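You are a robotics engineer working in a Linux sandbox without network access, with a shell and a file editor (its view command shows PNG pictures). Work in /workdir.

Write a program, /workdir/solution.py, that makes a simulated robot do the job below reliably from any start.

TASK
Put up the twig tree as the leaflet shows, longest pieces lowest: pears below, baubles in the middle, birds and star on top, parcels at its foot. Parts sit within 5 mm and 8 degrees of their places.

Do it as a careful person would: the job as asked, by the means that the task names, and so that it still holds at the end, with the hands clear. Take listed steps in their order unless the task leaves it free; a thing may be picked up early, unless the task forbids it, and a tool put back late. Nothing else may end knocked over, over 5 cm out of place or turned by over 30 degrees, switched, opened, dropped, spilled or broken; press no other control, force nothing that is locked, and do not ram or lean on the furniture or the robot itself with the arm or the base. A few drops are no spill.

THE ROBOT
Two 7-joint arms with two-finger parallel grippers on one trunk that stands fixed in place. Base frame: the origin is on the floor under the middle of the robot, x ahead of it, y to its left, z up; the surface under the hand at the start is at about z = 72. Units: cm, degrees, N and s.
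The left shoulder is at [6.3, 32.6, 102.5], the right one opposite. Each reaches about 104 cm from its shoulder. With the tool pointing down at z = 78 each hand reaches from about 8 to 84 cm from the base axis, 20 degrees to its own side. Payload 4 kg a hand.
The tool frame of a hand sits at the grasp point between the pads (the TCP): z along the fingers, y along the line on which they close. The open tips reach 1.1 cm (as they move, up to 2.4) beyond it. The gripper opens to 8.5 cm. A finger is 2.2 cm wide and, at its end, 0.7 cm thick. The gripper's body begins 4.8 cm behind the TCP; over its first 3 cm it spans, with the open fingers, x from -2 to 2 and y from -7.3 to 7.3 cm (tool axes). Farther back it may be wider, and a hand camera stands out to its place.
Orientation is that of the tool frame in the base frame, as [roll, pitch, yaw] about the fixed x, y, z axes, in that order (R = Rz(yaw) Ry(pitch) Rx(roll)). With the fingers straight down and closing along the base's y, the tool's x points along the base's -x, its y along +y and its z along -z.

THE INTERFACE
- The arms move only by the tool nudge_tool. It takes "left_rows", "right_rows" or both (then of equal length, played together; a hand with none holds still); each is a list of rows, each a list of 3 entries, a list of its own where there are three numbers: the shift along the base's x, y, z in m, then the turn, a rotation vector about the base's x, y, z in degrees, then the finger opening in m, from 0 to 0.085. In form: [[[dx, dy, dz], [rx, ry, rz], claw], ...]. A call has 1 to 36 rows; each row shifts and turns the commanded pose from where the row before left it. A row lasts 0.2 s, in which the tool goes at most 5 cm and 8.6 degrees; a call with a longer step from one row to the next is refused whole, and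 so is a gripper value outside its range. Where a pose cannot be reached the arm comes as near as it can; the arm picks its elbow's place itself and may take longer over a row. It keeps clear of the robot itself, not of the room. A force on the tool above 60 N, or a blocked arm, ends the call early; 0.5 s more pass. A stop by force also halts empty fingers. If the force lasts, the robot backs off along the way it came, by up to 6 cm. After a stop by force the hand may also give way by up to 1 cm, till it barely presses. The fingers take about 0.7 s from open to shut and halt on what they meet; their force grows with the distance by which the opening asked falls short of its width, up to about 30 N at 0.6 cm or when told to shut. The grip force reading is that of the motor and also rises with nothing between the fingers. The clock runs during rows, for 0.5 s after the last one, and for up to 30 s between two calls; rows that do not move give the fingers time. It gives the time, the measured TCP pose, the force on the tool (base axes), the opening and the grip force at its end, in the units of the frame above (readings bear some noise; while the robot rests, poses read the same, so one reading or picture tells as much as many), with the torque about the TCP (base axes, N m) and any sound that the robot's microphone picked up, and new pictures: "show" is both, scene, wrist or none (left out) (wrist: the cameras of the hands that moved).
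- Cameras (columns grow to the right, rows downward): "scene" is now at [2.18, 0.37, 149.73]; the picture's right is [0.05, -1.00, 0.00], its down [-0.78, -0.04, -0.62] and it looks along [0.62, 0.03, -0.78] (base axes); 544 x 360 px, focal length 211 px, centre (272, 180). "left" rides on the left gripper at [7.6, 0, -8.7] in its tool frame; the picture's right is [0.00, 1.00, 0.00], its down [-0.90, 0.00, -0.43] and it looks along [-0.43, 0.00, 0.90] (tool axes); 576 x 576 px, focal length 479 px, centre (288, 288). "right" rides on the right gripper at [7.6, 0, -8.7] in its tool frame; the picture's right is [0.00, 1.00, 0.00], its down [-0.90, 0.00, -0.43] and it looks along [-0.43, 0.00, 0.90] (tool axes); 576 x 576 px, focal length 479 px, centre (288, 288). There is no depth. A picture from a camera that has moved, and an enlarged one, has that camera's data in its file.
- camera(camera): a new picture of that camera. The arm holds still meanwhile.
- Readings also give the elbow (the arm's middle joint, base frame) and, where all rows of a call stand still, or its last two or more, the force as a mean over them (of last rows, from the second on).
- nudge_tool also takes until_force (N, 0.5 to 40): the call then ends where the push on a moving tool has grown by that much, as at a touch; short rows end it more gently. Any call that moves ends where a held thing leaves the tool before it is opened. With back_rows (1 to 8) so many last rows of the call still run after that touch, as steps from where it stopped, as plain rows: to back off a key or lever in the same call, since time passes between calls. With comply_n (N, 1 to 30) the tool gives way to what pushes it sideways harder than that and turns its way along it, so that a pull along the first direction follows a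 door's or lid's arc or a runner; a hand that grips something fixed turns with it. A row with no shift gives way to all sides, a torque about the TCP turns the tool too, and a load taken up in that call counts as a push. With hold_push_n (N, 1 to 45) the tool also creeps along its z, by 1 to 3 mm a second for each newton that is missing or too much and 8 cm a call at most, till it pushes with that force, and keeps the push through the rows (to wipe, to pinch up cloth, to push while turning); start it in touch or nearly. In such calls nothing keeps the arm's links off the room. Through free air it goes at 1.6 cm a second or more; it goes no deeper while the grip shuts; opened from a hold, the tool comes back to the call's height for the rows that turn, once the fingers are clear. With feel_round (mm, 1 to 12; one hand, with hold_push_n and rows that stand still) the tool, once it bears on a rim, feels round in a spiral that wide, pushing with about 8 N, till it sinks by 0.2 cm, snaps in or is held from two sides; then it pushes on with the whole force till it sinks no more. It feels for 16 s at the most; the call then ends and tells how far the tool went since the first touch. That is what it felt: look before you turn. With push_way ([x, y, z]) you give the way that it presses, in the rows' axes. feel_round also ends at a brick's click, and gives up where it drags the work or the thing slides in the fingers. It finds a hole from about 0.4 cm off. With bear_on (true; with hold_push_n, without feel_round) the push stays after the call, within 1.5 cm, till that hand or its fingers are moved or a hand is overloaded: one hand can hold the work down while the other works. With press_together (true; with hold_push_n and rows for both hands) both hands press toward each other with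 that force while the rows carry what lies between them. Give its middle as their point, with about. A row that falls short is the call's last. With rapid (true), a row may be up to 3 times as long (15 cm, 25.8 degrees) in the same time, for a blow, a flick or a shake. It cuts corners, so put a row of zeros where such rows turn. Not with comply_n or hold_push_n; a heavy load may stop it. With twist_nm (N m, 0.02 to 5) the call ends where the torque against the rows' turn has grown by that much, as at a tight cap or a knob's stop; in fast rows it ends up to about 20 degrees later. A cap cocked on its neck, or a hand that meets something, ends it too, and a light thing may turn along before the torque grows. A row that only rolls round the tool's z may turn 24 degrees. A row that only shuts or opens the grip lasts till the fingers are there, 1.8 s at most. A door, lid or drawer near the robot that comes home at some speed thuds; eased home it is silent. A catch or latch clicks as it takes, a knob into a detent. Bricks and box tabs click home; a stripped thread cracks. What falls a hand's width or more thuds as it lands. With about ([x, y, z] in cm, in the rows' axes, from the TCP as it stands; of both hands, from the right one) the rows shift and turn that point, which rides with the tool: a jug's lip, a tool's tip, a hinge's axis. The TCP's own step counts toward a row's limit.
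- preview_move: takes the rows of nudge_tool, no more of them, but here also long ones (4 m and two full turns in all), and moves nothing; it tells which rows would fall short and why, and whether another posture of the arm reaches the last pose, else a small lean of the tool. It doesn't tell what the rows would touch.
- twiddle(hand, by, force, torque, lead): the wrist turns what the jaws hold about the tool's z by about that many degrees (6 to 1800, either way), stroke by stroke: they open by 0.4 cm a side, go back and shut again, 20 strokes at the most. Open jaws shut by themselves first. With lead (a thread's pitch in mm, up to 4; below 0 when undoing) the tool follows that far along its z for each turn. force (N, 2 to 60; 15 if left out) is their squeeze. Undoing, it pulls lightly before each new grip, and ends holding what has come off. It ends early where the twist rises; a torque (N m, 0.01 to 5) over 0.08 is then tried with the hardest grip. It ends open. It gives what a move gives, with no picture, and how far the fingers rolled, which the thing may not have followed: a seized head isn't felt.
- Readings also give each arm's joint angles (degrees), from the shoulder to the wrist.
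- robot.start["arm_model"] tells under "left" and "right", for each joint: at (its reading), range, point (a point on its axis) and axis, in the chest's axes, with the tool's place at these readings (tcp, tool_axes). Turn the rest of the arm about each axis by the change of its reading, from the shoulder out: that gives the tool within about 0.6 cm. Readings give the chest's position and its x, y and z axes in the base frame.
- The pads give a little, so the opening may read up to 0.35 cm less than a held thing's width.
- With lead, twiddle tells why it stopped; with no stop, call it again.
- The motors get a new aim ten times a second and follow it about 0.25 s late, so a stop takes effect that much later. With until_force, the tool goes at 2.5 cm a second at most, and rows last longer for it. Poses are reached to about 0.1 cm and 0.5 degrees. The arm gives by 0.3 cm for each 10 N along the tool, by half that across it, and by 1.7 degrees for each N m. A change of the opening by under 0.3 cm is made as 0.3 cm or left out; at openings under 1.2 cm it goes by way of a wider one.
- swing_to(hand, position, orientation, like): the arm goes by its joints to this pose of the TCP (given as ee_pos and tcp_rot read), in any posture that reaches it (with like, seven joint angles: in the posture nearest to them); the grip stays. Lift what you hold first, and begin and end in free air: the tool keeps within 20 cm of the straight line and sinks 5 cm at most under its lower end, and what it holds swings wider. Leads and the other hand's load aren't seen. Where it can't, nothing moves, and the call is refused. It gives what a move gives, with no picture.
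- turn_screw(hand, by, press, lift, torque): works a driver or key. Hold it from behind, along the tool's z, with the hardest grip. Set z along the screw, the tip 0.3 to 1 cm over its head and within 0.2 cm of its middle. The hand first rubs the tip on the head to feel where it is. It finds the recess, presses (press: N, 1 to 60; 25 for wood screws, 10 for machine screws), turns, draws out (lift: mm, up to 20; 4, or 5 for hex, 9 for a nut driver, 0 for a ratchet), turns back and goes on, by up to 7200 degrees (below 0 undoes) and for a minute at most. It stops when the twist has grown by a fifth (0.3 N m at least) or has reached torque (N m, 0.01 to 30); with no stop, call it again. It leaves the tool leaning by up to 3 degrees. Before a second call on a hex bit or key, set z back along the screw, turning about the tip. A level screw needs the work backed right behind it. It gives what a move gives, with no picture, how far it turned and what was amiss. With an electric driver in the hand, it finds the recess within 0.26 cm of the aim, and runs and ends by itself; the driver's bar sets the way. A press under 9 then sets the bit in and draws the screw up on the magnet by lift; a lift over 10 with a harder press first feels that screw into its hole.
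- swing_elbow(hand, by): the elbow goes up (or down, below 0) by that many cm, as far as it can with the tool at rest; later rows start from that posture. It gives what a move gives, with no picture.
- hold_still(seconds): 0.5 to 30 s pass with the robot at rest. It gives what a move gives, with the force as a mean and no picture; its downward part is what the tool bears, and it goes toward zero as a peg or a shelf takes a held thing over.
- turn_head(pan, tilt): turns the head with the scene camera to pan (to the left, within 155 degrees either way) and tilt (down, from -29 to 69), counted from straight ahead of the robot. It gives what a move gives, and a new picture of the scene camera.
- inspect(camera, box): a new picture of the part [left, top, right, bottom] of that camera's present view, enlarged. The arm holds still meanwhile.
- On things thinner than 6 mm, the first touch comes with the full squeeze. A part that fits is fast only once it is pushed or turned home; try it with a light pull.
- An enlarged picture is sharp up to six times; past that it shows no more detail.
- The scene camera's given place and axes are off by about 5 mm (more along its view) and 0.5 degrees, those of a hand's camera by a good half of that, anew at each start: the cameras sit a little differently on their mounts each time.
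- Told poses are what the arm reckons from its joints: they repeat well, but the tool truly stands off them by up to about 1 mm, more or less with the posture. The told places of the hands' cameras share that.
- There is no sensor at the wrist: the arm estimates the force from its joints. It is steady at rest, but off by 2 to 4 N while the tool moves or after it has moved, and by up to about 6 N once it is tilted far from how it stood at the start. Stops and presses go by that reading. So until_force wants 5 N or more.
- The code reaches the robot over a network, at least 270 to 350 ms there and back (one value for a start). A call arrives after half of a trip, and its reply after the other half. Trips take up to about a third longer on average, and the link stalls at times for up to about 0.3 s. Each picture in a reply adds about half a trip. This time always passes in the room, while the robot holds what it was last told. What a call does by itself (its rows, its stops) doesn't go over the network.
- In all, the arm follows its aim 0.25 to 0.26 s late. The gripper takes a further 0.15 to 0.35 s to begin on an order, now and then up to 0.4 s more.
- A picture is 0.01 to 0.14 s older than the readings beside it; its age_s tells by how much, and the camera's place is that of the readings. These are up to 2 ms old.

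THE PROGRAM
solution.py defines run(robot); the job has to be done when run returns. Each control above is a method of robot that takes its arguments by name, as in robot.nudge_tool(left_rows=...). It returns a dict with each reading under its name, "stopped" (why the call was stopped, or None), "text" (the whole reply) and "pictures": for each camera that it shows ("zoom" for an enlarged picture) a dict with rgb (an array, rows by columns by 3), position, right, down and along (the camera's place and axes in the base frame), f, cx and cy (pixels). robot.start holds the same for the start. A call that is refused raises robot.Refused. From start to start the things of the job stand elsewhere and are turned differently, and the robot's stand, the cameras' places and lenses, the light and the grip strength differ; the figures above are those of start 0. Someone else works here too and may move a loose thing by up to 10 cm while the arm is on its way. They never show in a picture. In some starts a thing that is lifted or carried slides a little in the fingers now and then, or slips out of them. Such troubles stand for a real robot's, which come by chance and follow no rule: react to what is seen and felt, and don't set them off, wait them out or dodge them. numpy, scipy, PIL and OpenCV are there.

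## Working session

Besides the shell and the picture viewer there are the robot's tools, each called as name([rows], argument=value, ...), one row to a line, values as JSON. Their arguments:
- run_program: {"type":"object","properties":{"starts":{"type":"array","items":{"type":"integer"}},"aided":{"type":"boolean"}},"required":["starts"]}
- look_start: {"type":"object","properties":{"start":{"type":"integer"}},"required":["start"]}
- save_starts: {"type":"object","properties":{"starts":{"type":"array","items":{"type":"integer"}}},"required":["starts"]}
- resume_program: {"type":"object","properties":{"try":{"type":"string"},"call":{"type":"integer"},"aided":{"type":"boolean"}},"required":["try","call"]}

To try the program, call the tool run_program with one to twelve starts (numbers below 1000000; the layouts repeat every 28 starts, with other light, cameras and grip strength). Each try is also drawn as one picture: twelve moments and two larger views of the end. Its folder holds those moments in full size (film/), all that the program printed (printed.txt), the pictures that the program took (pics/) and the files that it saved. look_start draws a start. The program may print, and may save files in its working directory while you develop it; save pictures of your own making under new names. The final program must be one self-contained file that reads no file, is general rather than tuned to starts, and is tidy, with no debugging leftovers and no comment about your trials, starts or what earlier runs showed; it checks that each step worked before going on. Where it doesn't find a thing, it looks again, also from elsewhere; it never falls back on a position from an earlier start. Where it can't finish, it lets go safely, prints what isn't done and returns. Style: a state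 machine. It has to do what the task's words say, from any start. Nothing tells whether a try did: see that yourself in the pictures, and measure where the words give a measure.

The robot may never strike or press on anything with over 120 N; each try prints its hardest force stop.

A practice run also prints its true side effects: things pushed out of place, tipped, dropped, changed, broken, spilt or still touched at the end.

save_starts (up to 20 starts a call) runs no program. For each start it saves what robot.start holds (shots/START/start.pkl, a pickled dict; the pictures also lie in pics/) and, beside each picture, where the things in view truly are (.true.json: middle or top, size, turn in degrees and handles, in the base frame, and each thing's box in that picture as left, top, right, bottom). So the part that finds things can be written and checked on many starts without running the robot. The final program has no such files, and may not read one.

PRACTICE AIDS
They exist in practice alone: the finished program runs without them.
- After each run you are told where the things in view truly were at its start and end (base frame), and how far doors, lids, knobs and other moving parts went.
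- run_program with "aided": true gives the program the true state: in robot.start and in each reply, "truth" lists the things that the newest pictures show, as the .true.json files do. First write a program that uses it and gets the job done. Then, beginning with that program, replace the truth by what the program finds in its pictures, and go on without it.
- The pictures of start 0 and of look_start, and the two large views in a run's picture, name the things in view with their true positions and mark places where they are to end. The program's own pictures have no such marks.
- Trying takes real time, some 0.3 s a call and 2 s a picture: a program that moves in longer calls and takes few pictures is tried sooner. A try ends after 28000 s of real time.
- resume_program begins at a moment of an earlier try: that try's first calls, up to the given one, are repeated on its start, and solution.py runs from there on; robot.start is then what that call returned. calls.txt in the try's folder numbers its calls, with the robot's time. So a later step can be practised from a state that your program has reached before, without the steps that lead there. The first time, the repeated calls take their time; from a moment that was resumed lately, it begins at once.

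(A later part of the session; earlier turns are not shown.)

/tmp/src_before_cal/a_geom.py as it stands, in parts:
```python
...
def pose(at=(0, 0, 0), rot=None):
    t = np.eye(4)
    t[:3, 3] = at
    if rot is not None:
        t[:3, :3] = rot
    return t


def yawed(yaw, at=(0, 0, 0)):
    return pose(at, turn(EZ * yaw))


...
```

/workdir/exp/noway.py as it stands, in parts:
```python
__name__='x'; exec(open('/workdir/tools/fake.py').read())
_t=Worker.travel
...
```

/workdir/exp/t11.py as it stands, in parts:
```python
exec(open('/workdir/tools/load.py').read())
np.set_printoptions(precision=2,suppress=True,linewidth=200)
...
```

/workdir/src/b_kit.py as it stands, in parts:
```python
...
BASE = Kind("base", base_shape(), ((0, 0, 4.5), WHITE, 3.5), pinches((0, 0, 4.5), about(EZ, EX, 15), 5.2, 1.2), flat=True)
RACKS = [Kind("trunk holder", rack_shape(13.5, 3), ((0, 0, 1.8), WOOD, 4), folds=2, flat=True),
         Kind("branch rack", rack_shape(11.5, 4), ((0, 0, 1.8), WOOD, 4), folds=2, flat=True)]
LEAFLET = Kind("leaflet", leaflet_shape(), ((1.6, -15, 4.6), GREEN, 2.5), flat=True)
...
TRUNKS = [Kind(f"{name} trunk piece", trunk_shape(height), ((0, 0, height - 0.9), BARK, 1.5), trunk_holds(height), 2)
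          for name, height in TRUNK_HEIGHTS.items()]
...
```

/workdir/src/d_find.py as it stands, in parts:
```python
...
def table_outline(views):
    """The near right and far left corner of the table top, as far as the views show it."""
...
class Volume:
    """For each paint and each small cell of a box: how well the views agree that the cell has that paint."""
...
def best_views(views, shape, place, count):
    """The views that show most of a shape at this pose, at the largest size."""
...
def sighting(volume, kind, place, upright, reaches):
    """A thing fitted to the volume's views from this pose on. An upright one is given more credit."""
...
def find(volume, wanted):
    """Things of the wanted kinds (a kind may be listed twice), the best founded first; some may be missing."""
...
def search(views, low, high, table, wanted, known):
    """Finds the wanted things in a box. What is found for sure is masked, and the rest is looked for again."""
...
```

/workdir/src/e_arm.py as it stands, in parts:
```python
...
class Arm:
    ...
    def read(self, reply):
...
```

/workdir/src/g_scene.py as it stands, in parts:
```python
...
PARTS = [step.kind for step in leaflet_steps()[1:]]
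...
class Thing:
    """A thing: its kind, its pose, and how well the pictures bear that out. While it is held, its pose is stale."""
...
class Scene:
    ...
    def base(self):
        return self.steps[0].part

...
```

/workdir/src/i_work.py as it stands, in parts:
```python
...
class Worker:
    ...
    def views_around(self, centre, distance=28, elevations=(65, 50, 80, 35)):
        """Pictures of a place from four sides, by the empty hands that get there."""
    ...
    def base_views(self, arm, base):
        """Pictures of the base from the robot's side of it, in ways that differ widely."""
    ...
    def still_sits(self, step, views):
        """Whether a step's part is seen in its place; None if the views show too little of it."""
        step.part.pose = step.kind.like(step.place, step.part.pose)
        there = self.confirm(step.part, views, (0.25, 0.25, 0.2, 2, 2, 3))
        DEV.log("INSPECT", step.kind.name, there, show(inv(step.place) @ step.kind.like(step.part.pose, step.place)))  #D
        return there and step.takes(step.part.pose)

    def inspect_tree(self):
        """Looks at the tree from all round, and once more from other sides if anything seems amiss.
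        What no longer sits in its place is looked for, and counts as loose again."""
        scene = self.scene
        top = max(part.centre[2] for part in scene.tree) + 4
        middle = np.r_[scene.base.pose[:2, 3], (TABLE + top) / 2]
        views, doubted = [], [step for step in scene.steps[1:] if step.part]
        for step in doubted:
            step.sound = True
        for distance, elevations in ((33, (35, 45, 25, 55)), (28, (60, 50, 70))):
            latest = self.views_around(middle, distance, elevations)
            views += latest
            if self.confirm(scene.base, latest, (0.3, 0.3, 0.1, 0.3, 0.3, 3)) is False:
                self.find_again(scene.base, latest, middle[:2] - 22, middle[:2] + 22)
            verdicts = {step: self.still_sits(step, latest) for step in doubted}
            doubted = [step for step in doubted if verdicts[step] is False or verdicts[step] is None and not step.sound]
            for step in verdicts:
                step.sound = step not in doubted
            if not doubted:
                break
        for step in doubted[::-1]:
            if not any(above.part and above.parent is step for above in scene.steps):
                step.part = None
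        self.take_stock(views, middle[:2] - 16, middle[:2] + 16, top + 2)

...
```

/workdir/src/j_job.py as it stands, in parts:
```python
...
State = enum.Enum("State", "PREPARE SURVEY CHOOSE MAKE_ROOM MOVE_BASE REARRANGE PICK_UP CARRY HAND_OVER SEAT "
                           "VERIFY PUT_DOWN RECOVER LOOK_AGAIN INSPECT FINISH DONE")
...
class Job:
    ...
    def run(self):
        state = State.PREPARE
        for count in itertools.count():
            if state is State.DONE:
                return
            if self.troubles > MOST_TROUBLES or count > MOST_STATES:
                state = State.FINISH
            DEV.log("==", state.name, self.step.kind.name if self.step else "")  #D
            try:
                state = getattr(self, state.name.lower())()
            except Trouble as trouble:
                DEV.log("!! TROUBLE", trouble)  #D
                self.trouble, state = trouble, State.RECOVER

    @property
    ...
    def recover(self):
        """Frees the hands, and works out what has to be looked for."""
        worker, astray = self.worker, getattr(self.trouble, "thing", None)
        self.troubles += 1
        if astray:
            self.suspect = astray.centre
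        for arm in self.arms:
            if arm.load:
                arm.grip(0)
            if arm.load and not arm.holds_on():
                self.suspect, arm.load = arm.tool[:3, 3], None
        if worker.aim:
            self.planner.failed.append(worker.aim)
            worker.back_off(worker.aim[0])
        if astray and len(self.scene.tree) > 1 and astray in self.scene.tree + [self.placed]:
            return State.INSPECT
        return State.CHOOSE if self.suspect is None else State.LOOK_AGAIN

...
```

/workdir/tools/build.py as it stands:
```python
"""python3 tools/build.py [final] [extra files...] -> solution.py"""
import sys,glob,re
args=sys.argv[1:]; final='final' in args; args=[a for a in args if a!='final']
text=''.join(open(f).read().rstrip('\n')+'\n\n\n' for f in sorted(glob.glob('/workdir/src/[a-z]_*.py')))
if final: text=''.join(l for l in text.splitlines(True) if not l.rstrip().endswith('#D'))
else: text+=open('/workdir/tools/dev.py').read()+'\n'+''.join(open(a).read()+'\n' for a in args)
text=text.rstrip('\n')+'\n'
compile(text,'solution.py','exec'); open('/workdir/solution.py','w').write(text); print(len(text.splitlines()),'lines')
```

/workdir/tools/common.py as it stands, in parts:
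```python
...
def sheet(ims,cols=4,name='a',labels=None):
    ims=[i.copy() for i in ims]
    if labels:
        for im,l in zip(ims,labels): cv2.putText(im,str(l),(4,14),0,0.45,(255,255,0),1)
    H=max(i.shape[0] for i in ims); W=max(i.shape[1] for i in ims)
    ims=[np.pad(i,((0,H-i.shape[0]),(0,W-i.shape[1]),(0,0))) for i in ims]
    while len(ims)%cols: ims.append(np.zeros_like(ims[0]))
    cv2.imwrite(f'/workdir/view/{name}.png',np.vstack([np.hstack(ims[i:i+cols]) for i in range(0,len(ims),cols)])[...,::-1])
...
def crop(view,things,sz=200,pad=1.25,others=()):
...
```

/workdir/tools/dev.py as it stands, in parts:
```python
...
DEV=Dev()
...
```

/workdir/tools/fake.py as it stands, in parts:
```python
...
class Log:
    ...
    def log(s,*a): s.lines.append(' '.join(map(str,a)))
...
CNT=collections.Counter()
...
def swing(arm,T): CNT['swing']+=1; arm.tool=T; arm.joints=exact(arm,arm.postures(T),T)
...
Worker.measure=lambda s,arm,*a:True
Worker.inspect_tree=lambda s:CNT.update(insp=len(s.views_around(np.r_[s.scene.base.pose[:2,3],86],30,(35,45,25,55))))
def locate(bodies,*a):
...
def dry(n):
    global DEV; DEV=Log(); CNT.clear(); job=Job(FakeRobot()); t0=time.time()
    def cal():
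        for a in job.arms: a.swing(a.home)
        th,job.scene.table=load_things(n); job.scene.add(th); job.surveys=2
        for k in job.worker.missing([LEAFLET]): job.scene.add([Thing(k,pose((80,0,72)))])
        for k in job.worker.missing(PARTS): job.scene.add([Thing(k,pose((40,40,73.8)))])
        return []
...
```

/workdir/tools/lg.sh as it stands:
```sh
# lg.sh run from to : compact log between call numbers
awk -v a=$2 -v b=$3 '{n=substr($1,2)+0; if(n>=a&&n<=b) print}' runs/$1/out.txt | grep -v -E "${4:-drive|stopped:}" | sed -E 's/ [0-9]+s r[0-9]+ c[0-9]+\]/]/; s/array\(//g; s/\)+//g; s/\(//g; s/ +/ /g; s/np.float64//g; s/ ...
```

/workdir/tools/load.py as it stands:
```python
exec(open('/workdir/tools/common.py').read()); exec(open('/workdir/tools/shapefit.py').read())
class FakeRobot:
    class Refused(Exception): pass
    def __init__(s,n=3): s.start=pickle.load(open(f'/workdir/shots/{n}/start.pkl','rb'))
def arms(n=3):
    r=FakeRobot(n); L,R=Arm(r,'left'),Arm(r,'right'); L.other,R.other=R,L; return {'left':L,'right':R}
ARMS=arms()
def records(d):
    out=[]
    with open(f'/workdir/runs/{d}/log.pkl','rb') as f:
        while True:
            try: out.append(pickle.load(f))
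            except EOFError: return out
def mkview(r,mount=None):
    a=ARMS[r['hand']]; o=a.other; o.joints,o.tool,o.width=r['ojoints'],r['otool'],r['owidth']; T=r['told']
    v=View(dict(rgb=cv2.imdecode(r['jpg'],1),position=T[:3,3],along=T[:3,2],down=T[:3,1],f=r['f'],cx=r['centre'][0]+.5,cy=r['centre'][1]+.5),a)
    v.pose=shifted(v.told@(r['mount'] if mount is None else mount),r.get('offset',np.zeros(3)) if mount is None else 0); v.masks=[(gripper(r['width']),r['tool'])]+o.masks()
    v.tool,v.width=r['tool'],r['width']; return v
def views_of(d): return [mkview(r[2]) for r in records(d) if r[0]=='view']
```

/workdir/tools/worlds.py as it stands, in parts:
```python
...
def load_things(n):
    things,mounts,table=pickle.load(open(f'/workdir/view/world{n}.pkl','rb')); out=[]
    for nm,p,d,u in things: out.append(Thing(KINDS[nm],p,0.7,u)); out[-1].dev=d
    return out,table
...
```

```bash
cd /workdir && python3 - <<'EOF'
def sub(f,a,b,n=1):
    s=open(f).read(); assert s.count(a)==n,(f,a,s.count(a)); open(f,'w').write(s.replace(a,b))
sub('src/i_work.py','''        for step in doubted:
            step.sound = True
''','')
sub('src/i_work.py','''            verdicts = {step: self.still_sits(step, latest) for step in doubted}
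            doubted = [step for step in doubted if verdicts[step] is False or verdicts[step] is None and not step.sound]
            for step in verdicts:
                step.sound = step not in doubted
            if not doubted:
                break
        for step in doubted[::-1]:
            if not any(above.part and above.parent is step for above in scene.steps):
                step.part = None
''','''            doubted = [step for step in doubted if self.still_sits(step, latest) is False]
            if not doubted:
                break
        for step in scene.steps[::-1]:
            step.sound = step not in doubted
            if not step.sound and not any(above.part and above.parent is step for above in scene.steps):
                step.part = None
''')
sub('src/j_job.py','''            except Trouble as trouble:
                DEV.log("!! TROUBLE", trouble)  #D
                self.trouble, state = trouble, State.RECOVER
''','''            except (Trouble, ValueError, LookupError) as trouble:
                DEV.log("!! TROUBLE", trouble, "" if isinstance(trouble, Trouble) else traceback.format_exc())  #D
                self.troubles += 1
                self.trouble, state = trouble, State.DONE if state is State.FINISH else State.RECOVER
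''')
sub('src/j_job.py','''        self.troubles += 1
        if astray:
''','''        if astray:
''')
sub('tools/fake.py','''    def cal():
        for a in job.arms: a.swing(a.home)
''','''    job.worker.survey_views=lambda r:[]
    for a in job.arms: a.look_at_fingers=lambda:None; a.fingers=1
    def cal(v):
        for a in job.arms: a.swing(a.home)
        b=[t for t in load_things(n)[0] if t.kind is BASE][0]
        CNT['cal']=min(len(job.worker.base_views(a,b)) for a in job.arms)
''')
sub('tools/fake.py',"CNT.update(insp=len(s.views_around(np.r_[s.scene.base.pose[:2,3],86],30,(35,45,25,55))))","CNT.update(insp=10*len(s.views_around(np.r_[s.scene.base.pose[:2,3],86],33,(35,45,25,55)))+len(s.views_around(np.r_[s.scene.base.pose[:2,3],86],28,(60,50,70))))")
EOF
grep -n "def __init__\|View(" tools/*.py | head; cat tools/all.sh; (python3 tools/fake.py 16 1 & python3 tools/fake.py 18 22; wait) 2>&1 | tail
```

```text
tools/dev.py:5:    def __init__(s): s.out=None; s.n=0; s.clock=0; s.calls=0; s.on=True
tools/fake.py:5:    def __init__(s): s.lines=[]
tools/fitbase.py:12:    sheet([draw(View(L[i][2]),[(sh,T)]) for i in (0,5,6)],3)
tools/fitbase2.py:6:    obs=[(View(e[2]),0,e[1],e[1]) for e in L]; ps={h:(1,1,0.05,.1,.1,3) for h in('left','right')}
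tools/fitbr.py:3:V=[View(e[2],M0[e[1]]) for e in log]
tools/fitbr2.py:18:obs=[(View(e[2]),key[e[0][0]],key[e[0][0]],'left') for e in log[:11]]
tools/fitfing.py:17:                w=float(e[0].split('_')[2]); v=View(e[2]); v.told=inv(pose(*e[3]))@v.told
tools/fitrest.py:8:    v=View(log7[i][2]); return v
tools/fitrest.py:24:obs=[(View(log[i][2]),'M','M','right') for i in (16,17,18,19)]+[(View(log[i][2]),'S','S','right') for i in (20,21,22)]+[(held(18+i),'M',f'h{i}','left') for i in range(3)]
tools/fitrest.py:33:    obs=[(View(log[i][2]),0,'t','right') for i in idx]+[(held(i7+i),0,f'h{i}','left') for i in (1,2)]
(python3 $1 $(seq 0 2 27) > /tmp/a.txt 2>&1 & python3 $1 $(seq 1 2 27) > /tmp/b.txt 2>&1; wait); cat /tmp/a.txt /tmp/b.txt | sort -n | cut -c1-${2:-220}
18 38s [73. -9.] [51. -1.] put 1 ho 3 swing4 rows2610 elbow35 cal5 insp44 The tree is up.
22 70s [61. 15.] [45. 13.] put 2 ho 2 swing4 rows2600 elbow34 cal5 insp44 The tree is up.
16 126s [74. 10.] [50.  8.] put 6 ho 5 swing4 rows3047 elbow37 cal5 insp44 The tree is up.
1 27s [43.  7.] [43.  7.] put 1 ho 2 swing4 elbow34 rows2383 cal5 insp44 The tree is up.
```

```bash
cd /workdir && python3 tools/build.py
```

```text
2671 lines
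```

run_program(starts=[24,19,11,12])

```text
start 24: the program ran to its end; ended at 1090 s after 533 calls; force stops 0; side effects: none; picture: runs/017_start24/film.png
truly, at the start (base frame, cm): tree base middle [51.8, -0.2, 74.6], turned 175.0 degrees; tiny parcel middle [48.4, -38.2, 73.2], turned 38.0 degrees; tiny parcel middle [37.5, -29.0, 73.2], turned -115.0 degrees; tiny parcel middle [43.3, -24.4, 73.2], turned 118.0 degrees; long trunk piece middle [66.9, -15.5, 76.6], turned -90.0 degrees; long branch middle [67.9, 1.3, 73.1], turned 153.0 degrees; tree pear middle [67.3, -22.9, 73.9], turned -47.0 degrees; long branch middle [33.5, 11.8, 73.1], turned -25.0 degrees; tree pear middle [65.0, -42.5, 73.9], turned 83.0 degrees; medium trunk piece middle [52.2, -15.5, 75.9], turned -90.0 degrees; medium branch middle [44.4, 23.3, 73.3], turned 40.0 degrees; tree bauble middle [63.3, -30.3, 73.2], turned -72.0 degrees; medium branch middle [76.5, 30.6, 72.9], turned 129.0 degrees; tree bauble middle [75.2, -39.2, 73.2], turned 23.0 degrees; short trunk piece middle [72.9, -7.7, 74.6], turned 143.0 degrees; short branch middle [53.2, 34.5, 73.1], turned -103.0 degrees
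truly, at the end (base frame, cm): tree base middle [51.8, -0.2, 74.6], turned 175.0 degrees; tiny parcel middle [56.9, 2.4, 74.6], turned 85.0 degrees; tiny parcel middle [52.3, 5.4, 74.6], turned -95.0 degrees; tiny parcel middle [47.2, 3.3, 74.6], turned 175.0 degrees; long trunk piece middle [51.8, -0.2, 79.6], turned 175.0 degrees; long branch middle [57.9, -0.7, 84.8], turned -5.0 degrees; tree pear middle [61.8, -1.1, 88.6], turned -116.0 degrees; long branch middle [45.7, 0.4, 84.8], turned 175.0 degrees; tree pear middle [41.7, 0.7, 88.6], turned 152.0 degrees; medium trunk piece middle [51.8, -0.1, 85.3], turned -95.0 degrees; medium branch middle [51.3, -5.3, 89.9], turned -95.0 degrees; tree bauble middle [52.5, 8.1, 92.9], turned 37.0 degrees; medium branch middle [52.2, 5.0, 89.9], turned 85.0 degrees; tree bauble middle [51.1, -8.3, 92.9], turned -101.0 degrees; short trunk piece middle [51.8, -0.2, 89.6], turned 175.0 degrees; short branch middle [47.6, 0.2, 93.5], turned 175.0 degrees
The tree is up.

start 19: the program ran to its end; ended at 1234 s after 570 calls; force stops 0; side effects: none; picture: runs/017_start19/film.png
truly, at the start (base frame, cm): tree base middle [71.3, 2.9, 74.6], turned -93.0 degrees; tiny parcel middle [45.9, -24.8, 73.2], turned -53.0 degrees; tiny parcel middle [38.3, -35.3, 73.2], turned 126.0 degrees; tiny parcel middle [62.9, -27.3, 73.2], turned 96.0 degrees; long trunk piece middle [71.9, -15.5, 76.6], turned -90.0 degrees; long branch middle [67.2, 17.9, 75.7], turned -90.0 degrees; tree pear middle [69.3, -26.0, 73.9], turned -75.0 degrees; long branch middle [71.5, 37.4, 73.1], turned 84.0 degrees; tree pear middle [72.7, -30.8, 73.9], turned -82.0 degrees; medium trunk piece middle [43.5, -5.5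, 75.3], turned 73.0 degrees; medium branch middle [77.3, 29.0, 73.1], turned -169.0 degrees; tree bauble middle [82.3, -28.0, 73.2], turned -63.0 degrees; medium branch middle [55.2, 9.8, 72.9], turned -98.0 degrees; tree bauble middle [66.6, -39.1, 73.2], turned 167.0 degrees; short trunk piece middle [62.6, -11.0, 74.6], turned -48.0 degrees; short branch middle [46.4, 20.7, 73.1], turned 144.0 degrees
truly, at the end (base frame, cm): tree base middle [56.0, 3.4, 74.6], turned -90.0 degrees; tiny parcel middle [53.0, 8.2, 74.6], turned 0.0 degrees; tiny parcel middle [50.3, 3.4, 74.6], turned -90.0 degrees; tiny parcel middle [53.0, -1.4, 74.6], turned -90.0 degrees; long trunk piece middle [55.9, 3.4, 79.6], turned -90.0 degrees; long branch middle [56.0, 9.5, 84.8], turned 90.0 degrees; tree pear middle [56.0, 13.4, 88.6], turned -79.0 degrees; long branch middle [56.0, -2.7, 84.8], turned -90.0 degrees; tree pear middle [56.0, -6.8, 88.6], turned 86.0 degrees; medium trunk piece middle [55.9, 3.4, 85.3], turned 180.0 degrees; medium branch middle [61.1, 3.4, 89.9], turned 0.0 degrees; tree bauble middle [64.2, 3.4, 92.9], turned -15.0 degrees; medium branch middle [50.8, 3.4, 89.9], turned 180.0 degrees; tree bauble middle [47.7, 3.4, 92.9], turned 180.0 degrees; short trunk piece middle [56.0, 3.4, 89.6], turned -90.0 degrees; short branch middle [56.0, 7.6, 93.5], turned 90.0 degrees
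The tree is up.

start 11: the program ran to its end; ended at 1255 s after 578 calls; force stops 0; side effects: none; picture: runs/017_start11/film.png
truly, at the start (base frame, cm): tree base middle [69.1, 9.3, 74.6], turned -6.0 degrees; tiny parcel middle [40.1, -9.7, 73.2], turned 102.0 degrees; tiny parcel middle [40.6, -18.3, 73.2], turned 70.0 degrees; tiny parcel middle [52.3, -20.7, 73.2], turned -53.0 degrees; long trunk piece middle [72.3, -8.5, 76.6], turned -101.0 degrees; long branch middle [64.9, 42.6, 73.1], turned 83.0 degrees; tree pear middle [69.4, -22.0, 73.9], turned -44.0 degrees; long branch middle [54.6, 39.8, 73.1], turned 173.0 degrees; tree pear middle [75.3, -32.9, 73.9], turned -67.0 degrees; medium trunk piece middle [49.1, -6.8, 75.3], turned -78.0 degrees; medium branch middle [72.4, 37.1, 73.2], turned 148.0 degrees; tree bauble middle [81.2, -20.7, 73.2], turned 80.0 degrees; medium branch middle [50.6, 16.6, 72.9], turned -133.0 degrees; tree bauble middle [88.1, -24.5, 73.2], turned -109.0 degrees; short trunk piece middle [65.1, -7.1, 75.2], turned -101.0 degrees; short branch middle [46.7, 11.4, 73.1], turned -170.0 degrees
truly, at the end (base frame, cm): tree base middle [49.5, 9.5, 74.6], turned -3.0 degrees; tiny parcel middle [44.6, 6.8, 74.6], turned -94.0 degrees; tiny parcel middle [49.2, 3.9, 74.6], turned 86.0 degrees; tiny parcel middle [54.1, 6.2, 74.6], turned 87.0 degrees; long trunk piece middle [49.5, 9.5, 79.6], turned 176.0 degrees; long branch middle [55.6, 9.0, 84.8], turned -4.0 degrees; tree pear middle [39.4, 10.2, 88.6], turned -28.0 degrees; long branch middle [43.4, 9.9, 84.8], turned 176.0 degrees; tree pear middle [59.6, 8.7, 88.6], turned 48.0 degrees; medium trunk piece middle [49.5, 9.5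, 85.3], turned -95.0 degrees; medium branch middle [49.1, 4.3, 89.9], turned -95.0 degrees; tree bauble middle [48.8, 1.3, 92.9], turned 43.0 degrees; medium branch middle [49.9, 14.6, 89.9], turned 85.0 degrees; tree bauble middle [50.2, 17.6, 92.9], turned -138.0 degrees; short trunk piece middle [49.5, 9.5, 89.6], turned -5.0 degrees; short branch middle [53.7, 9.1, 93.5], turned -5.0 degrees
The tree is up.

start 12: the program ran to its end; ended at 1274 s after 597 calls; force stops 0; side effects: none; picture: runs/017_start12/film.png
truly, at the start (base frame, cm): tree base middle [58.4, 5.7, 74.6], turned -92.0 degrees; tiny parcel middle [31.8, -17.1, 73.2], turned 29.0 degrees; tiny parcel middle [42.2, -33.9, 73.2], turned -89.0 degrees; tiny parcel middle [37.4, -8.3, 73.2], turned 124.0 degrees; long trunk piece middle [66.0, -14.7, 76.0], turned 176.0 degrees; long branch middle [58.6, 36.6, 74.4], turned -129.0 degrees; tree pear middle [58.5, -23.5, 73.9], turned -95.0 degrees; long branch middle [49.4, 34.7, 74.4], turned -105.0 degrees; tree pear middle [67.5, -31.0, 73.9], turned 20.0 degrees; medium trunk piece middle [43.4, -1.4, 75.3], turned 12.0 degrees; medium branch middle [36.7, 4.5, 73.3], turned -132.0 degrees; tree bauble middle [76.8, -20.6, 73.2], turned -91.0 degrees; medium branch middle [74.1, 28.6, 72.9], turned -22.0 degrees; tree bauble middle [69.7, -23.1, 73.2], turned -100.0 degrees; short trunk piece middle [59.5, -10.5, 75.2], turned -90.0 degrees; short branch middle [68.6, 17.6, 73.1], turned -38.0 degrees
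truly, at the end (base frame, cm): tree base middle [54.7, 4.2, 74.6], turned -92.0 degrees; tiny parcel middle [51.8, 9.0, 74.6], turned 88.0 degrees; tiny parcel middle [49.1, 4.3, 74.6], turned -91.0 degrees; tiny parcel middle [51.5, -0.5, 74.6], turned 179.0 degrees; long trunk piece middle [54.7, 4.2, 79.6], turned 89.0 degrees; long branch middle [54.8, 10.3, 84.8], turned 89.0 degrees; tree pear middle [54.9, 14.3, 88.6], turned -100.0 degrees; long branch middle [54.5, -1.9, 84.8], turned -91.0 degrees; tree pear middle [54.4, -5.9, 88.6], turned 175.0 degrees; medium trunk piece middle [54.6, 4.2, 85.3], turned 179.0 degrees; medium branch middle [59.8, 4.1, 89.9], turned -1.0 degrees; tree bauble middle [46.5, 4.4, 92.9], turned 21.0 degrees; medium branch middle [49.5, 4.3, 89.9], turned 179.0 degrees; tree bauble middle [62.8, 3.9, 92.9], turned -95.0 degrees; short trunk piece middle [54.6, 4.2, 89.6], turned -91.0 degrees; short branch middle [54.7, 8.4, 93.5], turned 89.0 degrees
The tree is up.
```

```bash
cd /workdir; for s in 24 19 11 12; do echo "--- $s"; grep -E "TROUBLE|sight|offsets|fingers|text:|feel|swing home" runs/017_start$s/out.txt | sed -E 's/ [0-9]+s r[0-9]+ c[0-9]+\]/]/; s/array//g; s/ +/ /g' | cut -c1-190; grep -c "hover" runs/017_start$s/out.txt; grep "push" runs/017_start$s/out.txt | grep -vc "push None"; done
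```

```text
--- 24
[4] fingers left 0.9538903832435608 2 [-0.25 -0.16 -0.19 -0.08 -0.02 -0.03]
[7] fingers right 0.9444580078125 1 [ 0.07 -0.11 0.44 0.08 -0.11 -0.15]
[80] sight left [0.87 0.94 0.88 0.88 0.97] [-0.23 -0.15 -0.15 -0.14 -0.05 0.05] [51.65 -0.11 71.91] 0.9468761682510376
[95] sight right [0.83 0.93 0.85 0.86 0.95] [ 0.07 -0.09 0.49 0.15 -0.14 -0.22] [51.93 -0.21 72.05] 0.946247935295105
[95] offsets [([ 0.14, -0.05, 0.09]), ([-0.14, 0.05, -0.05])] [174.50524688585338, 174.75912716254413]
[157] !! TROUBLE the fingers missed the long trunk piece 
[160] !! TROUBLE the long trunk piece is not where it was 
24
0
--- 19
[4] fingers left 0.9282623529434204 4 [-0.37 -0.42 -0.36 0.15 0.03 0.13]
[7] fingers right 0.9347192645072937 1 [-0.07 0.11 -0.33 -0.03 -0.09 -0.08]
[78] sight left [0.79 0.92 0.8 0.81 0.93] [-0.32 -0.4 -0.38 0.15 -0.16 0.24] [71.42 3.05 71.94] 0.9292068481445312
[90] sight right [0.8 0.94 0.81 0.83 0.94] [-0.06 0.12 -0.35 -0. -0.13 -0.09] [71.27 3.02 72. ] 0.9403600692749023
[90] offsets [([-0.07, -0.01, 0.06]), ([0.07, 0.01, 0. ])] [-92.71798699829974, -92.69332832931623]
[101] !! TROUBLE the medium branch is not where it was 
24
1
--- 11
[4] fingers left 0.9302371144294739 1 [ 0.24 0.1 0.04 -0.01 0.01 -0.15]
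[7] fingers right 0.9665538668632507 1 [-0.23 -0.2 0.19 0.08 0.11 0.15]
[77] sight left [0.82 0.94 0.83 0.87 0.96] [ 0.25 0.12 0.14 0.03 -0.05 -0.22] [69.19 9.33 71.91] 0.936673104763031
[90] sight right [0.82 0.94 0.82 0.87 0.96] [-0.23 -0.2 0.16 0.05 0.15 0.22] [69.08 9.43 72. ] 0.9660221338272095
[90] offsets [([-0.06, 0.05, 0.09]), ([ 0.06, -0.05, 0. ])] [-5.521507130295511, -5.626538448263469]
[101] !! TROUBLE the medium branch is not where it was 
20
0
--- 12
[4] fingers left 0.8962830901145935 1 [-0.06 -0.18 0.65 0.12 -0.08 0.34]
[7] fingers right 0.9547278881072998 1 [-0.09 -0.13 0.12 0.05 0.06 0.23]
[80] sight left [0.81 0.92 0.83 0.84 0.94] [-0.07 -0.25 0.64 -0.27 -0. 0.35] [58.42 5.6 71.93] 0.8827813863754272
[95] sight right [0.83 0.94 0.86 0.85 0.95] [-0.1 -0.11 0.1 0.01 0.15 0.3 ] [58.51 5.74 72.01] 0.9341081380844116
[95] offsets [([0.05, 0.07, 0.07]), ([-0.05, -0.07, -0.01])] [-91.73149211029518, -91.98006024925854]
[197] !! TROUBLE the fingers missed the long branch 
[324] !! TROUBLE a move was stopped: stopped in row 9 (left hand): the held thing left the tool; the commanded pose is now the measured one 
22
0
```

View /workdir/runs/017_start24/film.png

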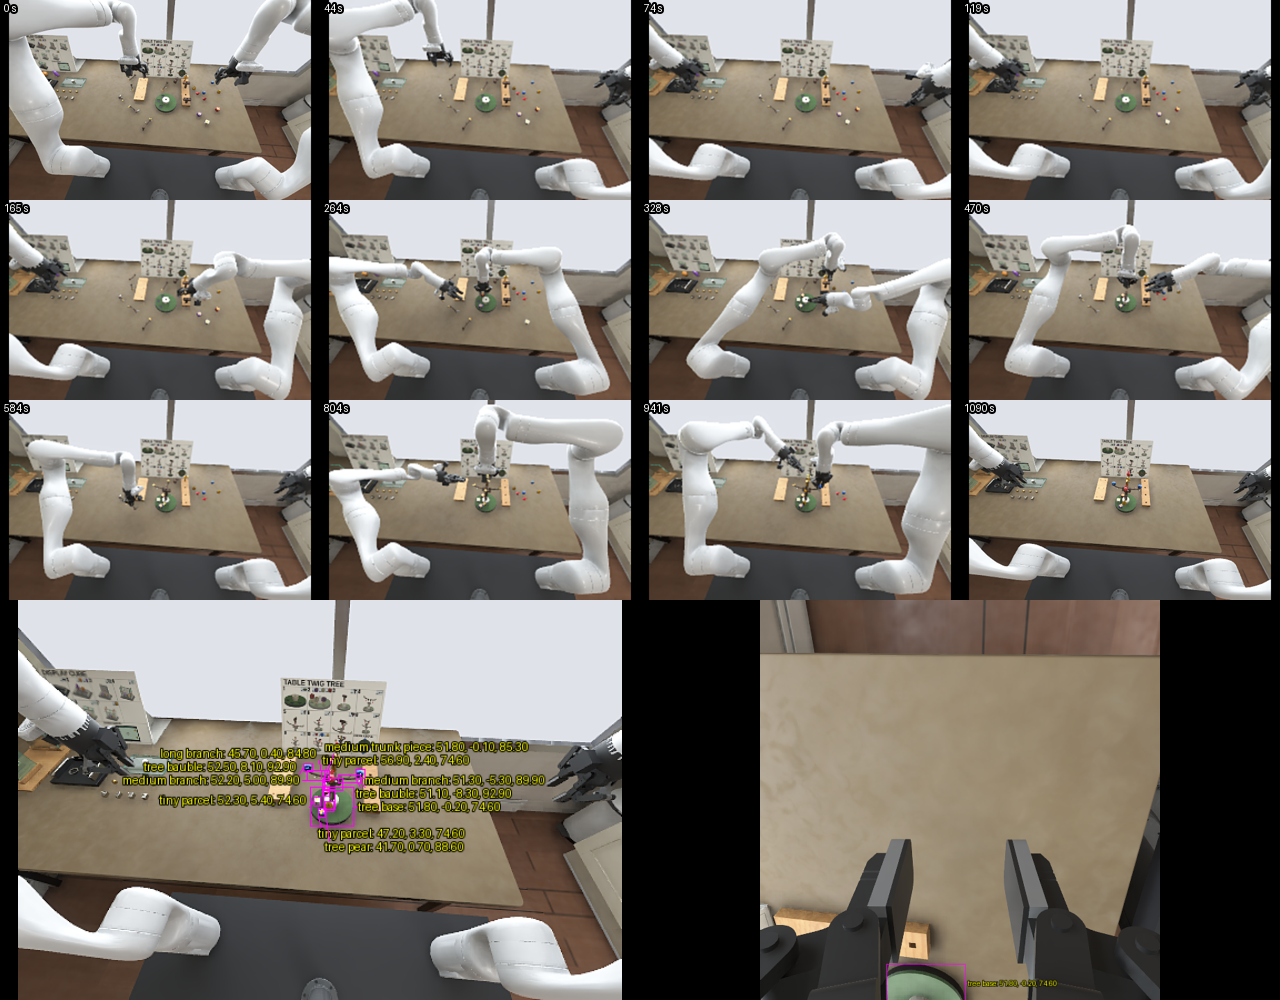

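```bash
cd /workdir && bash tools/lg.sh 017_start24 152 172; echo; bash tools/lg.sh 017_start12 192 206; echo; bash tools/lg.sh 017_start12 316 345
cat > tools/endviews.py <<'EOF'
"""sheet of the last inspection pictures of runs, and the worst offsets"""
exec(open('/workdir/tools/load.py').read()); import re
ims=[];lab=[]
for d in sys.argv[1:]:
    R=[r[2] for r in records(d) if r[0]=='view'][-4:]
    for r in R:
        v=mkview(r); im=(255*(v.rgb/255.)**0.8).astype(np.uint8); ims.append(cv2.resize(im,(300,300),interpolation=cv2.INTER_AREA)); lab.append(d)
    L=[l for l in open(f'/workdir/runs/{d}/out.txt') if '] INSPECT' in l][-19:]
    E=np.array([[float(x) for x in re.findall(r'-?\d+\.\d*',l[l.rindex('['):])] for l in L])
    print(d,len(L),'unconfirmed',sum('True' not in l for l in L),'worst off %.2f askew %.1f'%(np.linalg.norm(E[:,:3],axis=1).max(),np.linalg.norm(E[:,3:],axis=1).max()))
sheet(ims,4,labels=lab)
EOF
python3 tools/endviews.py 017_start24 017_start19 017_start11 017_start12
```

```text
[152] == VERIFY white parcel
[152] loc 0.2s | white parcel v58:0.85/289 v59:0.72/252 [.02 .03 .01 0.6 -0.2 -0.1] | base v58:0.97/440 v59:0.85/277 [.01 -.00 -.01 -0.0 -0.0 -0.0] cam[-.03 -.00 .03 -0.0 -0.0 0.2]
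[152] SITS white parcel [-0.02 -0. -0.01 -0.32 0.02 0.18]
[152] == CHOOSE white parcel
[152] options [4.9]
[152] == PICK_UP long trunk piece
[152] pick long trunk piece [65.57 -16.25 85.05] 4.9 left 1.0 2.4 [0.24 -0.13 -0.96]
[154] loc 0.2s | long trunk piece v60:0.56/73 [-.07 -.15 .08 1.7 0.1 2.5]
[156] grip left long trunk piece 1.0 0.0 [-1.3 1.9 0.1]
[157] !! TROUBLE the fingers missed the long trunk piece 
[157] == RECOVER long trunk piece
[158] == CHOOSE long trunk piece
[158] options [4.6]
[158] == PICK_UP long trunk piece
[158] pick long trunk piece [65.72 -16.17 85.02] 4.6 left 1.0 2.4 [0.26 -0.13 -0.96]
[160] loc 0.2s | long trunk piece v61:0.45/71 [-1.54 .25 .23 2.4 19.6 1.1]
[160] !! TROUBLE the long trunk piece is not where it was 
[160] == RECOVER long trunk piece
[161] == LOOK_AGAIN long trunk piece
[169] loc 0.1s | base v64:0.71/191 v65:0.67/117 [-.03 .05 -.01 0.0 0.0 0.4]
[169] loc 0.1s | trunk holder v64:0.91/237 v63:0.80/214 v65:0.91/231 [.02 .04 -.07 -0.0 0.2 -0.1]
[169] loc 0.0s | bauble v65:0.74/90 v64:0.88/87 v63:0.96/41 [-.03 -.04 -.00 -0.0 0.0 3.1]
[169] loc 0.1s | bird v65:0.90/83 v64:0.96/83 v62:0.91/88 v63:0.81/85 [.03 -.06 .00 0.0 0.0 -1.1]
[169] loc 0.0s | bird v63:0.97/89 [-.02 -.08 -.01 -0.0 0.0 -1.2]
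[169] loc 0.1s | pear v64:0.89/72 v65:0.82/73 v63:0.80/92 v62:0.84/82 [-.02 -.06 .05 0.1 0.0 -5.8]
[169] loc 0.7s | medium trunk piece v63:0.63/101 v64:0.52/80 v62:0.62/62 v65:0.57/34 [.00 -.02 -.02 -0.1 -0.0 -0.1]
[169] loc 0.1s | star v64:0.92/67 v63:0.94/61 v65:0.94/71 v62:0.88/67 [.04 -.09 .05 0.1 0.0 -0.1]
[169] loc 0.1s | short trunk piece v63:0.76/240 v65:0.78/238 v64:0.78/194 v62:0.83/197 [-.09 .03 -.01 -0.0 -0.1 -0.2]
[169] loc 0.8s | long trunk piece v65:0.27/90 v64:0.26/94 v63:0.58/72 v62:0.46/97 [-.76 -1.20 .23 -15.2 9.0 1.2]
[169] found ['long trunk piece', 0.77, [66.9, -15.51, 74.22]] of 1
[169] == CHOOSE long trunk piece
[169] options [0.0]
[169] == PICK_UP long trunk piece
[169] pick long trunk piece [66.9 -15.51 74.2 ] 0.0 right 1.92 3.32 [0. 0. -1.]
[172] loc 0.0s | long trunk piece v66:0.69/188 [.03 .00 .03 0.0 -0.1 0.4]

[192] == VERIFY long trunk piece
[192] loc 0.1s | long trunk piece v72:0.88/187 v73:0.85/73 [.02 .02 -.01 -0.2 0.2 0.0] | base v72:0.90/350 v73:0.84/216 [.03 -.01 -.01 0.0 -0.1 -0.0] cam[.00 .03 -.00 0.0 0.0 0.1]
[192] SITS long trunk piece [0.03 -0.01 -0.01 -0.15 -0.17 0.04]
[192] == CHOOSE long trunk piece
[192] options [5.1, 6.2, 5.1, 5.3]
[192] == PICK_UP long branch
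[192] pick long branch [50.59 38.73 73.58] 5.1 left 0.6 2.0 [0.09 0.28 -0.96]
[194] loc 0.3s | long branch v74:0.58/111 [.03 .02 .01 -1.2 0.1 -0.4]
[196] grip left long branch 0.6 1.27 [-2.4 -1.1 0.4]
[197] !! TROUBLE the fingers missed the long branch 
[197] == RECOVER long branch
[198] == CHOOSE long branch
[198] options [5.6, 6.2, 5.6, 5.3]
[198] == PICK_UP long branch
[198] pick long branch [62.09 38.67 72.8 ] 5.3 left 0.7 2.0999999999999996 [0.23 -0.55 -0.8 ]
[201] loc 0.0s | long branch v75:0.78/126 [.07 -.03 -.00 0.9 0.2 0.1]
[203] grip left long branch 0.7 0.72 [2.3 -1. 1.6]
[204] == CARRY long branch
[204] == HAND_OVER long branch

[317] == VERIFY medium branch
[317] loc 0.3s | medium branch v114:0.85/104 v115:0.76/115 [.14 .01 -.01 0.0 2.1 -0.2] | medium trunk piece v114:0.74/151 v115:0.74/149 [.06 -.03 .01 -0.4 0.6 0.2] cam[.02 .05 .01 -0.1 -0.0 0.0]
[317] SITS medium branch [0.1 0.01 0.01 0.3 2.06 0.28]
[317] == CHOOSE medium branch
[317] options [inf]
[317] == REARRANGE medium branch
[317] == PICK_UP 
[317] pick medium branch [70.95 29.23 73.52] 2.4 left 0.7 2.0999999999999996 [0.19 -0.01 -0.98]
[319] loc 0.0s | medium branch v116:0.63/142 [.08 -.20 -.12 2.5 -1.2 1.9]
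[321] grip left medium branch 0.7 0.75 [-0.3 -0.8 3.4]
[322] == CARRY 
[322] == PUT_DOWN 
[323] loc 0.2s | medium branch v117:0.38/93 [.09 -.29 .10 -4.3 0.3 2.6]
[324] == RECOVER 
[326] == LOOK_AGAIN 
[336] loc 0.1s | branch rack v118:0.90/274 v119:0.90/256 v120:0.89/286 v121:0.90/286 [.03 .13 .10 -0.1 -0.3 1.6]
[336] found ['medium branch', 0.61, [63.68, 35.78, 75.17]] of 1
[336] == CHOOSE 
[336] options [4.5]
[336] == PICK_UP medium branch
[336] pick medium branch [63.68 35.78 75.17] 4.5 left 0.7 2.0999999999999996 [0.1 0.19 -0.98]
[338] loc 0.0s | medium branch v122:0.80/104 [.05 -.01 .05 -0.4 -0.4 0.1]
[340] grip left medium branch 0.7 0.72 [-1.5 -0.4 -0.1]
[341] == CARRY medium branch
[341] == HAND_OVER medium branch
[345] loc 0.1s | medium branch v123:0.71/59 [.08 -.56 -.15 0.9 -2.0 7.0]
017_start24 19 unconfirmed 0 worst off 0.15 askew 1.7
017_start19 19 unconfirmed 0 worst off 0.13 askew 2.3
017_start11 19 unconfirmed 0 worst off 0.13 askew 1.7
017_start12 19 unconfirmed 0 worst off 0.16 askew 2.3
```

View /workdir/view/a.png

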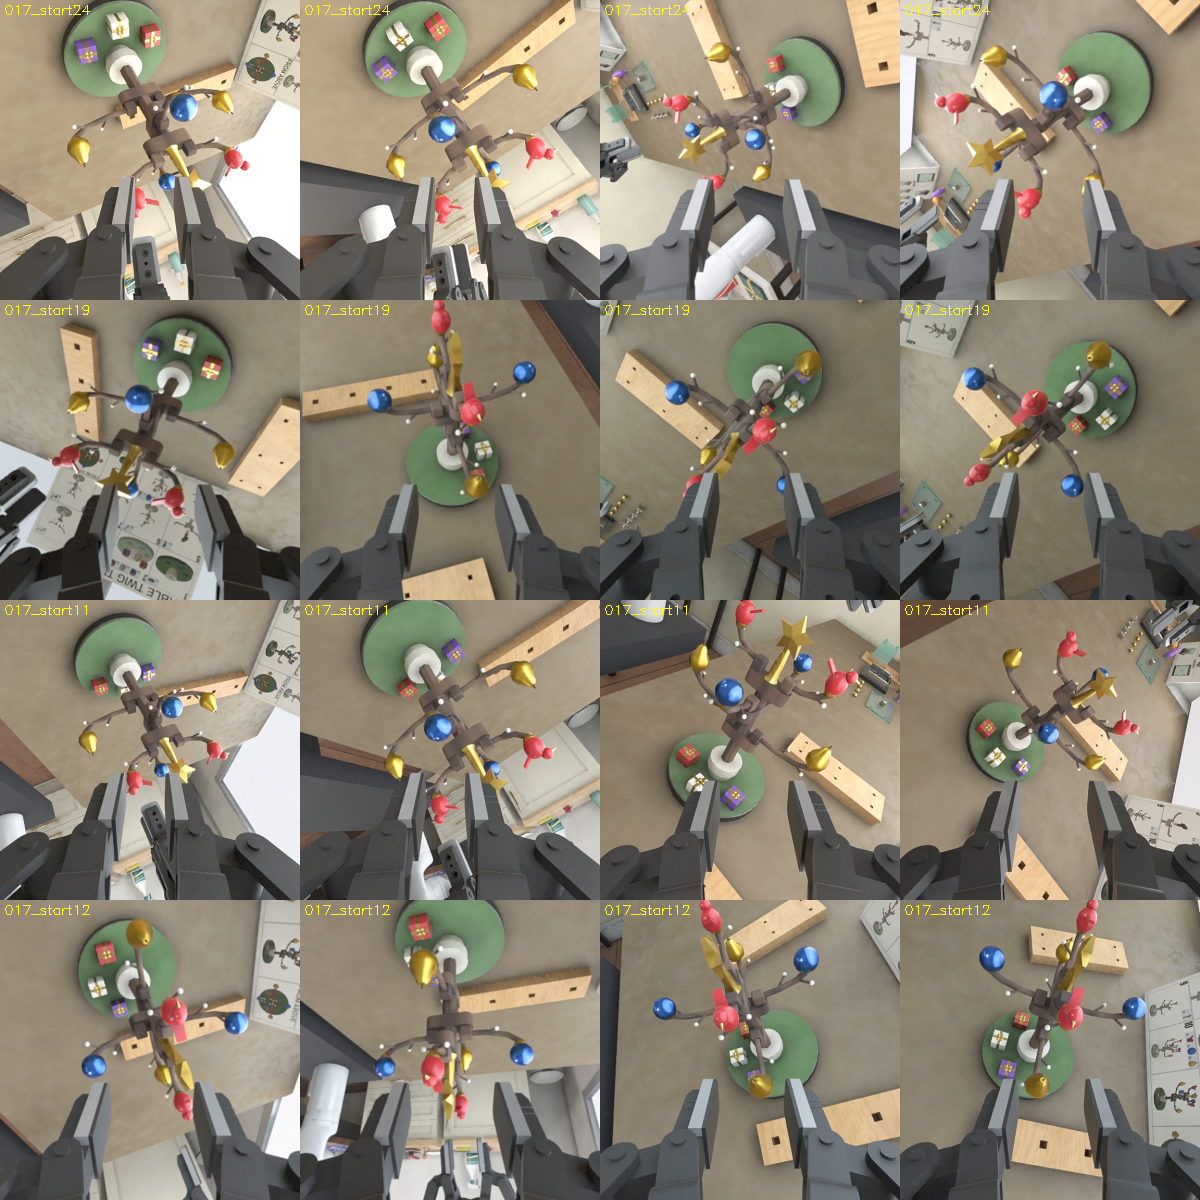

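```bash
cd /workdir && for s in 24 19 11 12; do grep "found" runs/017_start$s/out.txt | head -4 | sed -E 's/array//g; s/np.float64//g; s/[()]//g; s/ +/ /g; s/\[ /[/g; s/ ,/,/g' | cut -c1-1100; done
cat > exp/t12.py <<'EOF'
exec(open('/workdir/tools/load.py').read())
np.set_printoptions(precision=2,suppress=True,linewidth=200)
def survey_of(d):
    Vr=[r[2] for r in records(d) if r[0]=='view']; S=[]
    last={h:[r for r in Vr if r['hand']==h][-1] for h in ('left','right')}
    for r in Vr[2:]:
        if r['tool'][2,2]>-0.96 or min(abs(r['tool'][2,3]-z) for z in (100,107))>0.6: break
        r=dict(r,mount=last[r['hand']]['mount'],offset=last[r['hand']]['offset']); S.append(mkview(r))
    return S
if __name__=='__main__':
    S=survey_of(sys.argv[1]); print(len(S)); table=table_outline(S); lo,hi=table
    big=search(S,(*lo,73),(*hi,77.5),table,[BASE]+RACKS,[])
    big+=search(S,(*lo,73),(*hi,80),table,[LEAFLET],big)
    vol=Volume(S,(*lo,72.15),(*hi,82),table,big); found=find(vol,PARTS)
    for t in sorted(DEV.seen,key=lambda t:-t.merit):
        if t.kind is TRUNKS[0]: print(round(t.merit,2),np.array(t.dev),t.pose[:3,3],t.pose[:3,2],t.upright)
    T=Thing(TRUNKS[0],yawed(-90,(66.9,-15.5,74.2))); t=sighting(vol,T.kind,T.pose,True,(0.5,0.3,0.15)); print('true',t.merit,t.dev,t.pose[:3,3])
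    ph=[t for t in found if t.kind is TRUNKS[0]]
    sheet([crop(v,[t.solid]+[p.solid for p in ph],260,2.0) for v in best_views(S,*t.solid,5)],5)
EOF
python3 exp/t12.py 017_start24 | head -20
```

```text
[95 179s r145 c12] found ['branch rack', 0.89, [63.63, 20.41, 72.17], 'trunk holder', 0.74, [63.23, -15.46, 71.97]] of 2
[95 179s r148 c14] found ['leaflet', 0.43, [79.32, 2.01, 72.04]] of 1
[95 179s r190 c39] found ['bauble', 0.98, [63.3, -30.34, 71.97], 'bauble', 0.97, [75.21, -39.27, 71.99], 'bird', 0.9, [62.27, -25.31, 71.99], 'bird', 0.89, [57.33, -29.99, 71.99], 'pear', 0.86, [64.99, -42.5, 71.98], 'red parcel', 0.83, [48.39, -38.23, 71.94], 'pear', 0.8, [67.39, -22.93, 71.98], 'medium trunk piece', 0.79, [52.21, -15.47, 74.15], 'star', 0.79, [74.3, -15.47, 74.19], 'purple parcel', 0.75, [43.35, -24.44, 71.91], 'short trunk piece', 0.74, [72.82, -7.62, 73.62], 'white parcel', 0.71, [37.55, -29.03, 71.88], 'medium branch', 0.69, [79.07, 28.53, 73.32], 'short branch', 0.69, [54.99, 36.26, 72.8 ], 'short branch', 0.67, [67.32, 29.73, 73.38], 'long branch', 0.65, [71.52, -0.55, 73.73], 'medium branch', 0.61, [42.89, 20.39, 72.85], 'long branch', 0.59, [29.79, 13.51, 73.6 ], 'long trunk piece', 0.24, [65.57, -16.25, 85.05]] of 19
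[169 362s r348 c55] found ['long trunk piece', 0.77, [66.9, -15.51, 74.22]] of 1
[90 185s r148 c12] found ['branch rack', 0.87, [67.18, 24.06, 72.21], 'trunk holder', 0.82, [68.28, -15.36, 71.99]] of 2
[90 185s r154 c15] found ['leaflet', 0.42, [84.1, 0.77, 72.02]] of 1
[90 185s r210 c50] found ['bauble', 1.0, [66.68, -38.97, 72.03], 'bauble', 1.0, [82.39, -27.88, 72.01], 'bird', 0.92, [61.51, -32.7, 72.03], 'pear', 0.92, [72.8, -30.72, 72.01], 'bird', 0.91, [57.72, -25.42, 72.02], 'pear', 0.9, [69.33, -25.88, 72. ], 'red parcel', 0.86, [45.96, -24.7, 72.01], 'purple parcel', 0.84, [62.97, -27.14, 72.02], 'long trunk piece', 0.84, [71.98, -15.36, 74.19], 'star', 0.8, [78.75, -20.44, 72.86], 'white parcel', 0.75, [38.39, -35.14, 72.04], 'short trunk piece', 0.72, [62.65, -10.87, 73.57], 'long branch', 0.71, [67.26, 21.93, 74.27], 'medium trunk piece', 0.67, [43.5, -5.39, 73.61], 'long branch', 0.54, [71.04, 33.31, 73.56], 'short branch', 0.51, [47.36, 18.39, 72.76], 'medium branch', 0.5, [55.05, 13.14, 73.42], 'medium branch', 0.44, [80.54, 28.37, 72.69], 'short branch', 0.44, [96.86, 25.75, 72.65]] of 19
[111 257s r270 c57] found ['medium branch', 0.55, [43.1, 36.22, 72.79]] of 1
[90 174s r142 c11] found ['branch rack', 0.91, [67.22, 29.08, 72.18], 'trunk holder', 0.78, [68.73, -7.75, 71.98]] of 2
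[90 174s r145 c14] found ['leaflet', 0.48, [84.99, 6.19, 72.25]] of 1
[90 174s r184 c35] found ['bauble', 1.02, [88.12, -24.47, 72. ], 'bauble', 1.02, [81.18, -20.64, 72.01], 'bird', 0.97, [63.33, -21.04, 72.03], 'bird', 0.93, [64.59, -30.06, 72. ], 'red parcel', 0.93, [40.17, -9.61, 72.04], 'pear', 0.93, [75.29, -32.83, 72.01], 'star', 0.89, [79.53, -9.79, 74.21], 'short trunk piece', 0.89, [65.04, -7.08, 74.24], 'long trunk piece', 0.87, [72.31, -8.43, 74.25], 'pear', 0.87, [69.44, -21.93, 72.02], 'medium trunk piece', 0.83, [49.15, -6.76, 73.57], 'purple parcel', 0.82, [52.25, -20.65, 72.02], 'white parcel', 0.8, [40.63, -18.26, 72. ], 'short branch', 0.69, [63.54, 23.11, 73.7 ], 'short branch', 0.68, [48.93, 10.5, 72.78], 'medium branch', 0.68, [75.57, 36.37, 73.26], 'long branch', 0.65, [64.42, 38.55, 73.68], 'long branch', 0.64, [58.72, 39.38, 73.57], 'medium branch', 0.61, [52.27, 19.51, 73.51]] of 19
[112 245s r242 c40] found ['medium branch', 0.65, [41.36, 34.4, 72.76]] of 1
[95 184s r148 c12] found ['branch rack', 0.89, [61.17, 32.31, 72.18], 'trunk holder', 0.85, [63.27, -10.45, 72. ]] of 2
[95 184s r154 c15] found ['leaflet', 0.5, [79.21, 6.44, 72.21]] of 1
[95 184s r193 c37] found ['bauble', 1.01, [76.81, -20.54, 72.02], 'bauble', 0.97, [69.73, -23.06, 71.99], 'bird', 0.93, [43.18, -13.89, 72. ], 'pear', 0.91, [58.58, -23.48, 72.02], 'bird', 0.9, [49.37, -25.84, 72. ], 'pear', 0.86, [67.53, -30.97, 72.02], 'white parcel', 0.85, [42.25, -33.82, 72.01], 'short trunk piece', 0.84, [59.57, -10.45, 74.2 ], 'red parcel', 0.84, [31.89, -17.01, 72. ], 'star', 0.84, [70.67, -1.21, 73.58], 'long trunk piece', 0.81, [66.05, -14.68, 73.58], 'purple parcel', 0.77, [37.54, -8.28, 71.97], 'medium trunk piece', 0.74, [43.46, -1.33, 73.5 ], 'long branch', 0.6, [50.59, 38.73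, 73.62], 'short branch', 0.59, [67.82, 19.93, 72.82], 'long branch', 0.58, [62.09, 38.67, 72.84], 'short branch', 0.58, [55.37, 19.79, 72.84], 'medium branch', 0.51, [37.85, 7.71, 72.77], 'medium branch', 0.48, [70.95, 29.23, 73.44]] of 19
[336 752s r745 c84] found ['medium branch', 0.61, [63.68, 35.78, 75.17]] of 1
24
0.84 [0.86 0.8 ] [ 66.95 -15.48  74.15] [-0. -0.  1.] True
0.78 [0.86 0.83] [ 66.96 -15.47  74.14] [-0. -0.  1.] False
0.74 [0.74 0.81] [ 67.   -15.47  74.  ] [0. 0. 1.] True
0.34 [0.34 0.65] [ 52.22 -15.29  73.58] [0. 0. 1.] True
0.27 [0.31 0.77] [ 68.68 -15.77  74.56] [-0.32  0.05  0.95] False
0.22 [0.24 0.46] [ 52.26 -15.28  74.22] [-0.  0.  1.] True
0.21 [0.26 0.64] [69.72 -6.52 79.4 ] [ 0.64 -0.26 -0.73] False
0.19 [0.23 0.7 ] [ 65.43 -16.23  84.6 ] [ 0.32  0.12 -0.94] False
0.13 [0.84 0.54] [ 52.28 -15.47  72.74] [-0.01  0.    1.  ] False
0.13 [0.84 0.54] [ 52.28 -15.47  72.74] [-0.01 -0.    1.  ] False
true 0.8398055763263242 (0.8588225245475769, np.float64(0.8001851851851852)) [ 66.95 -15.48  74.15]
```

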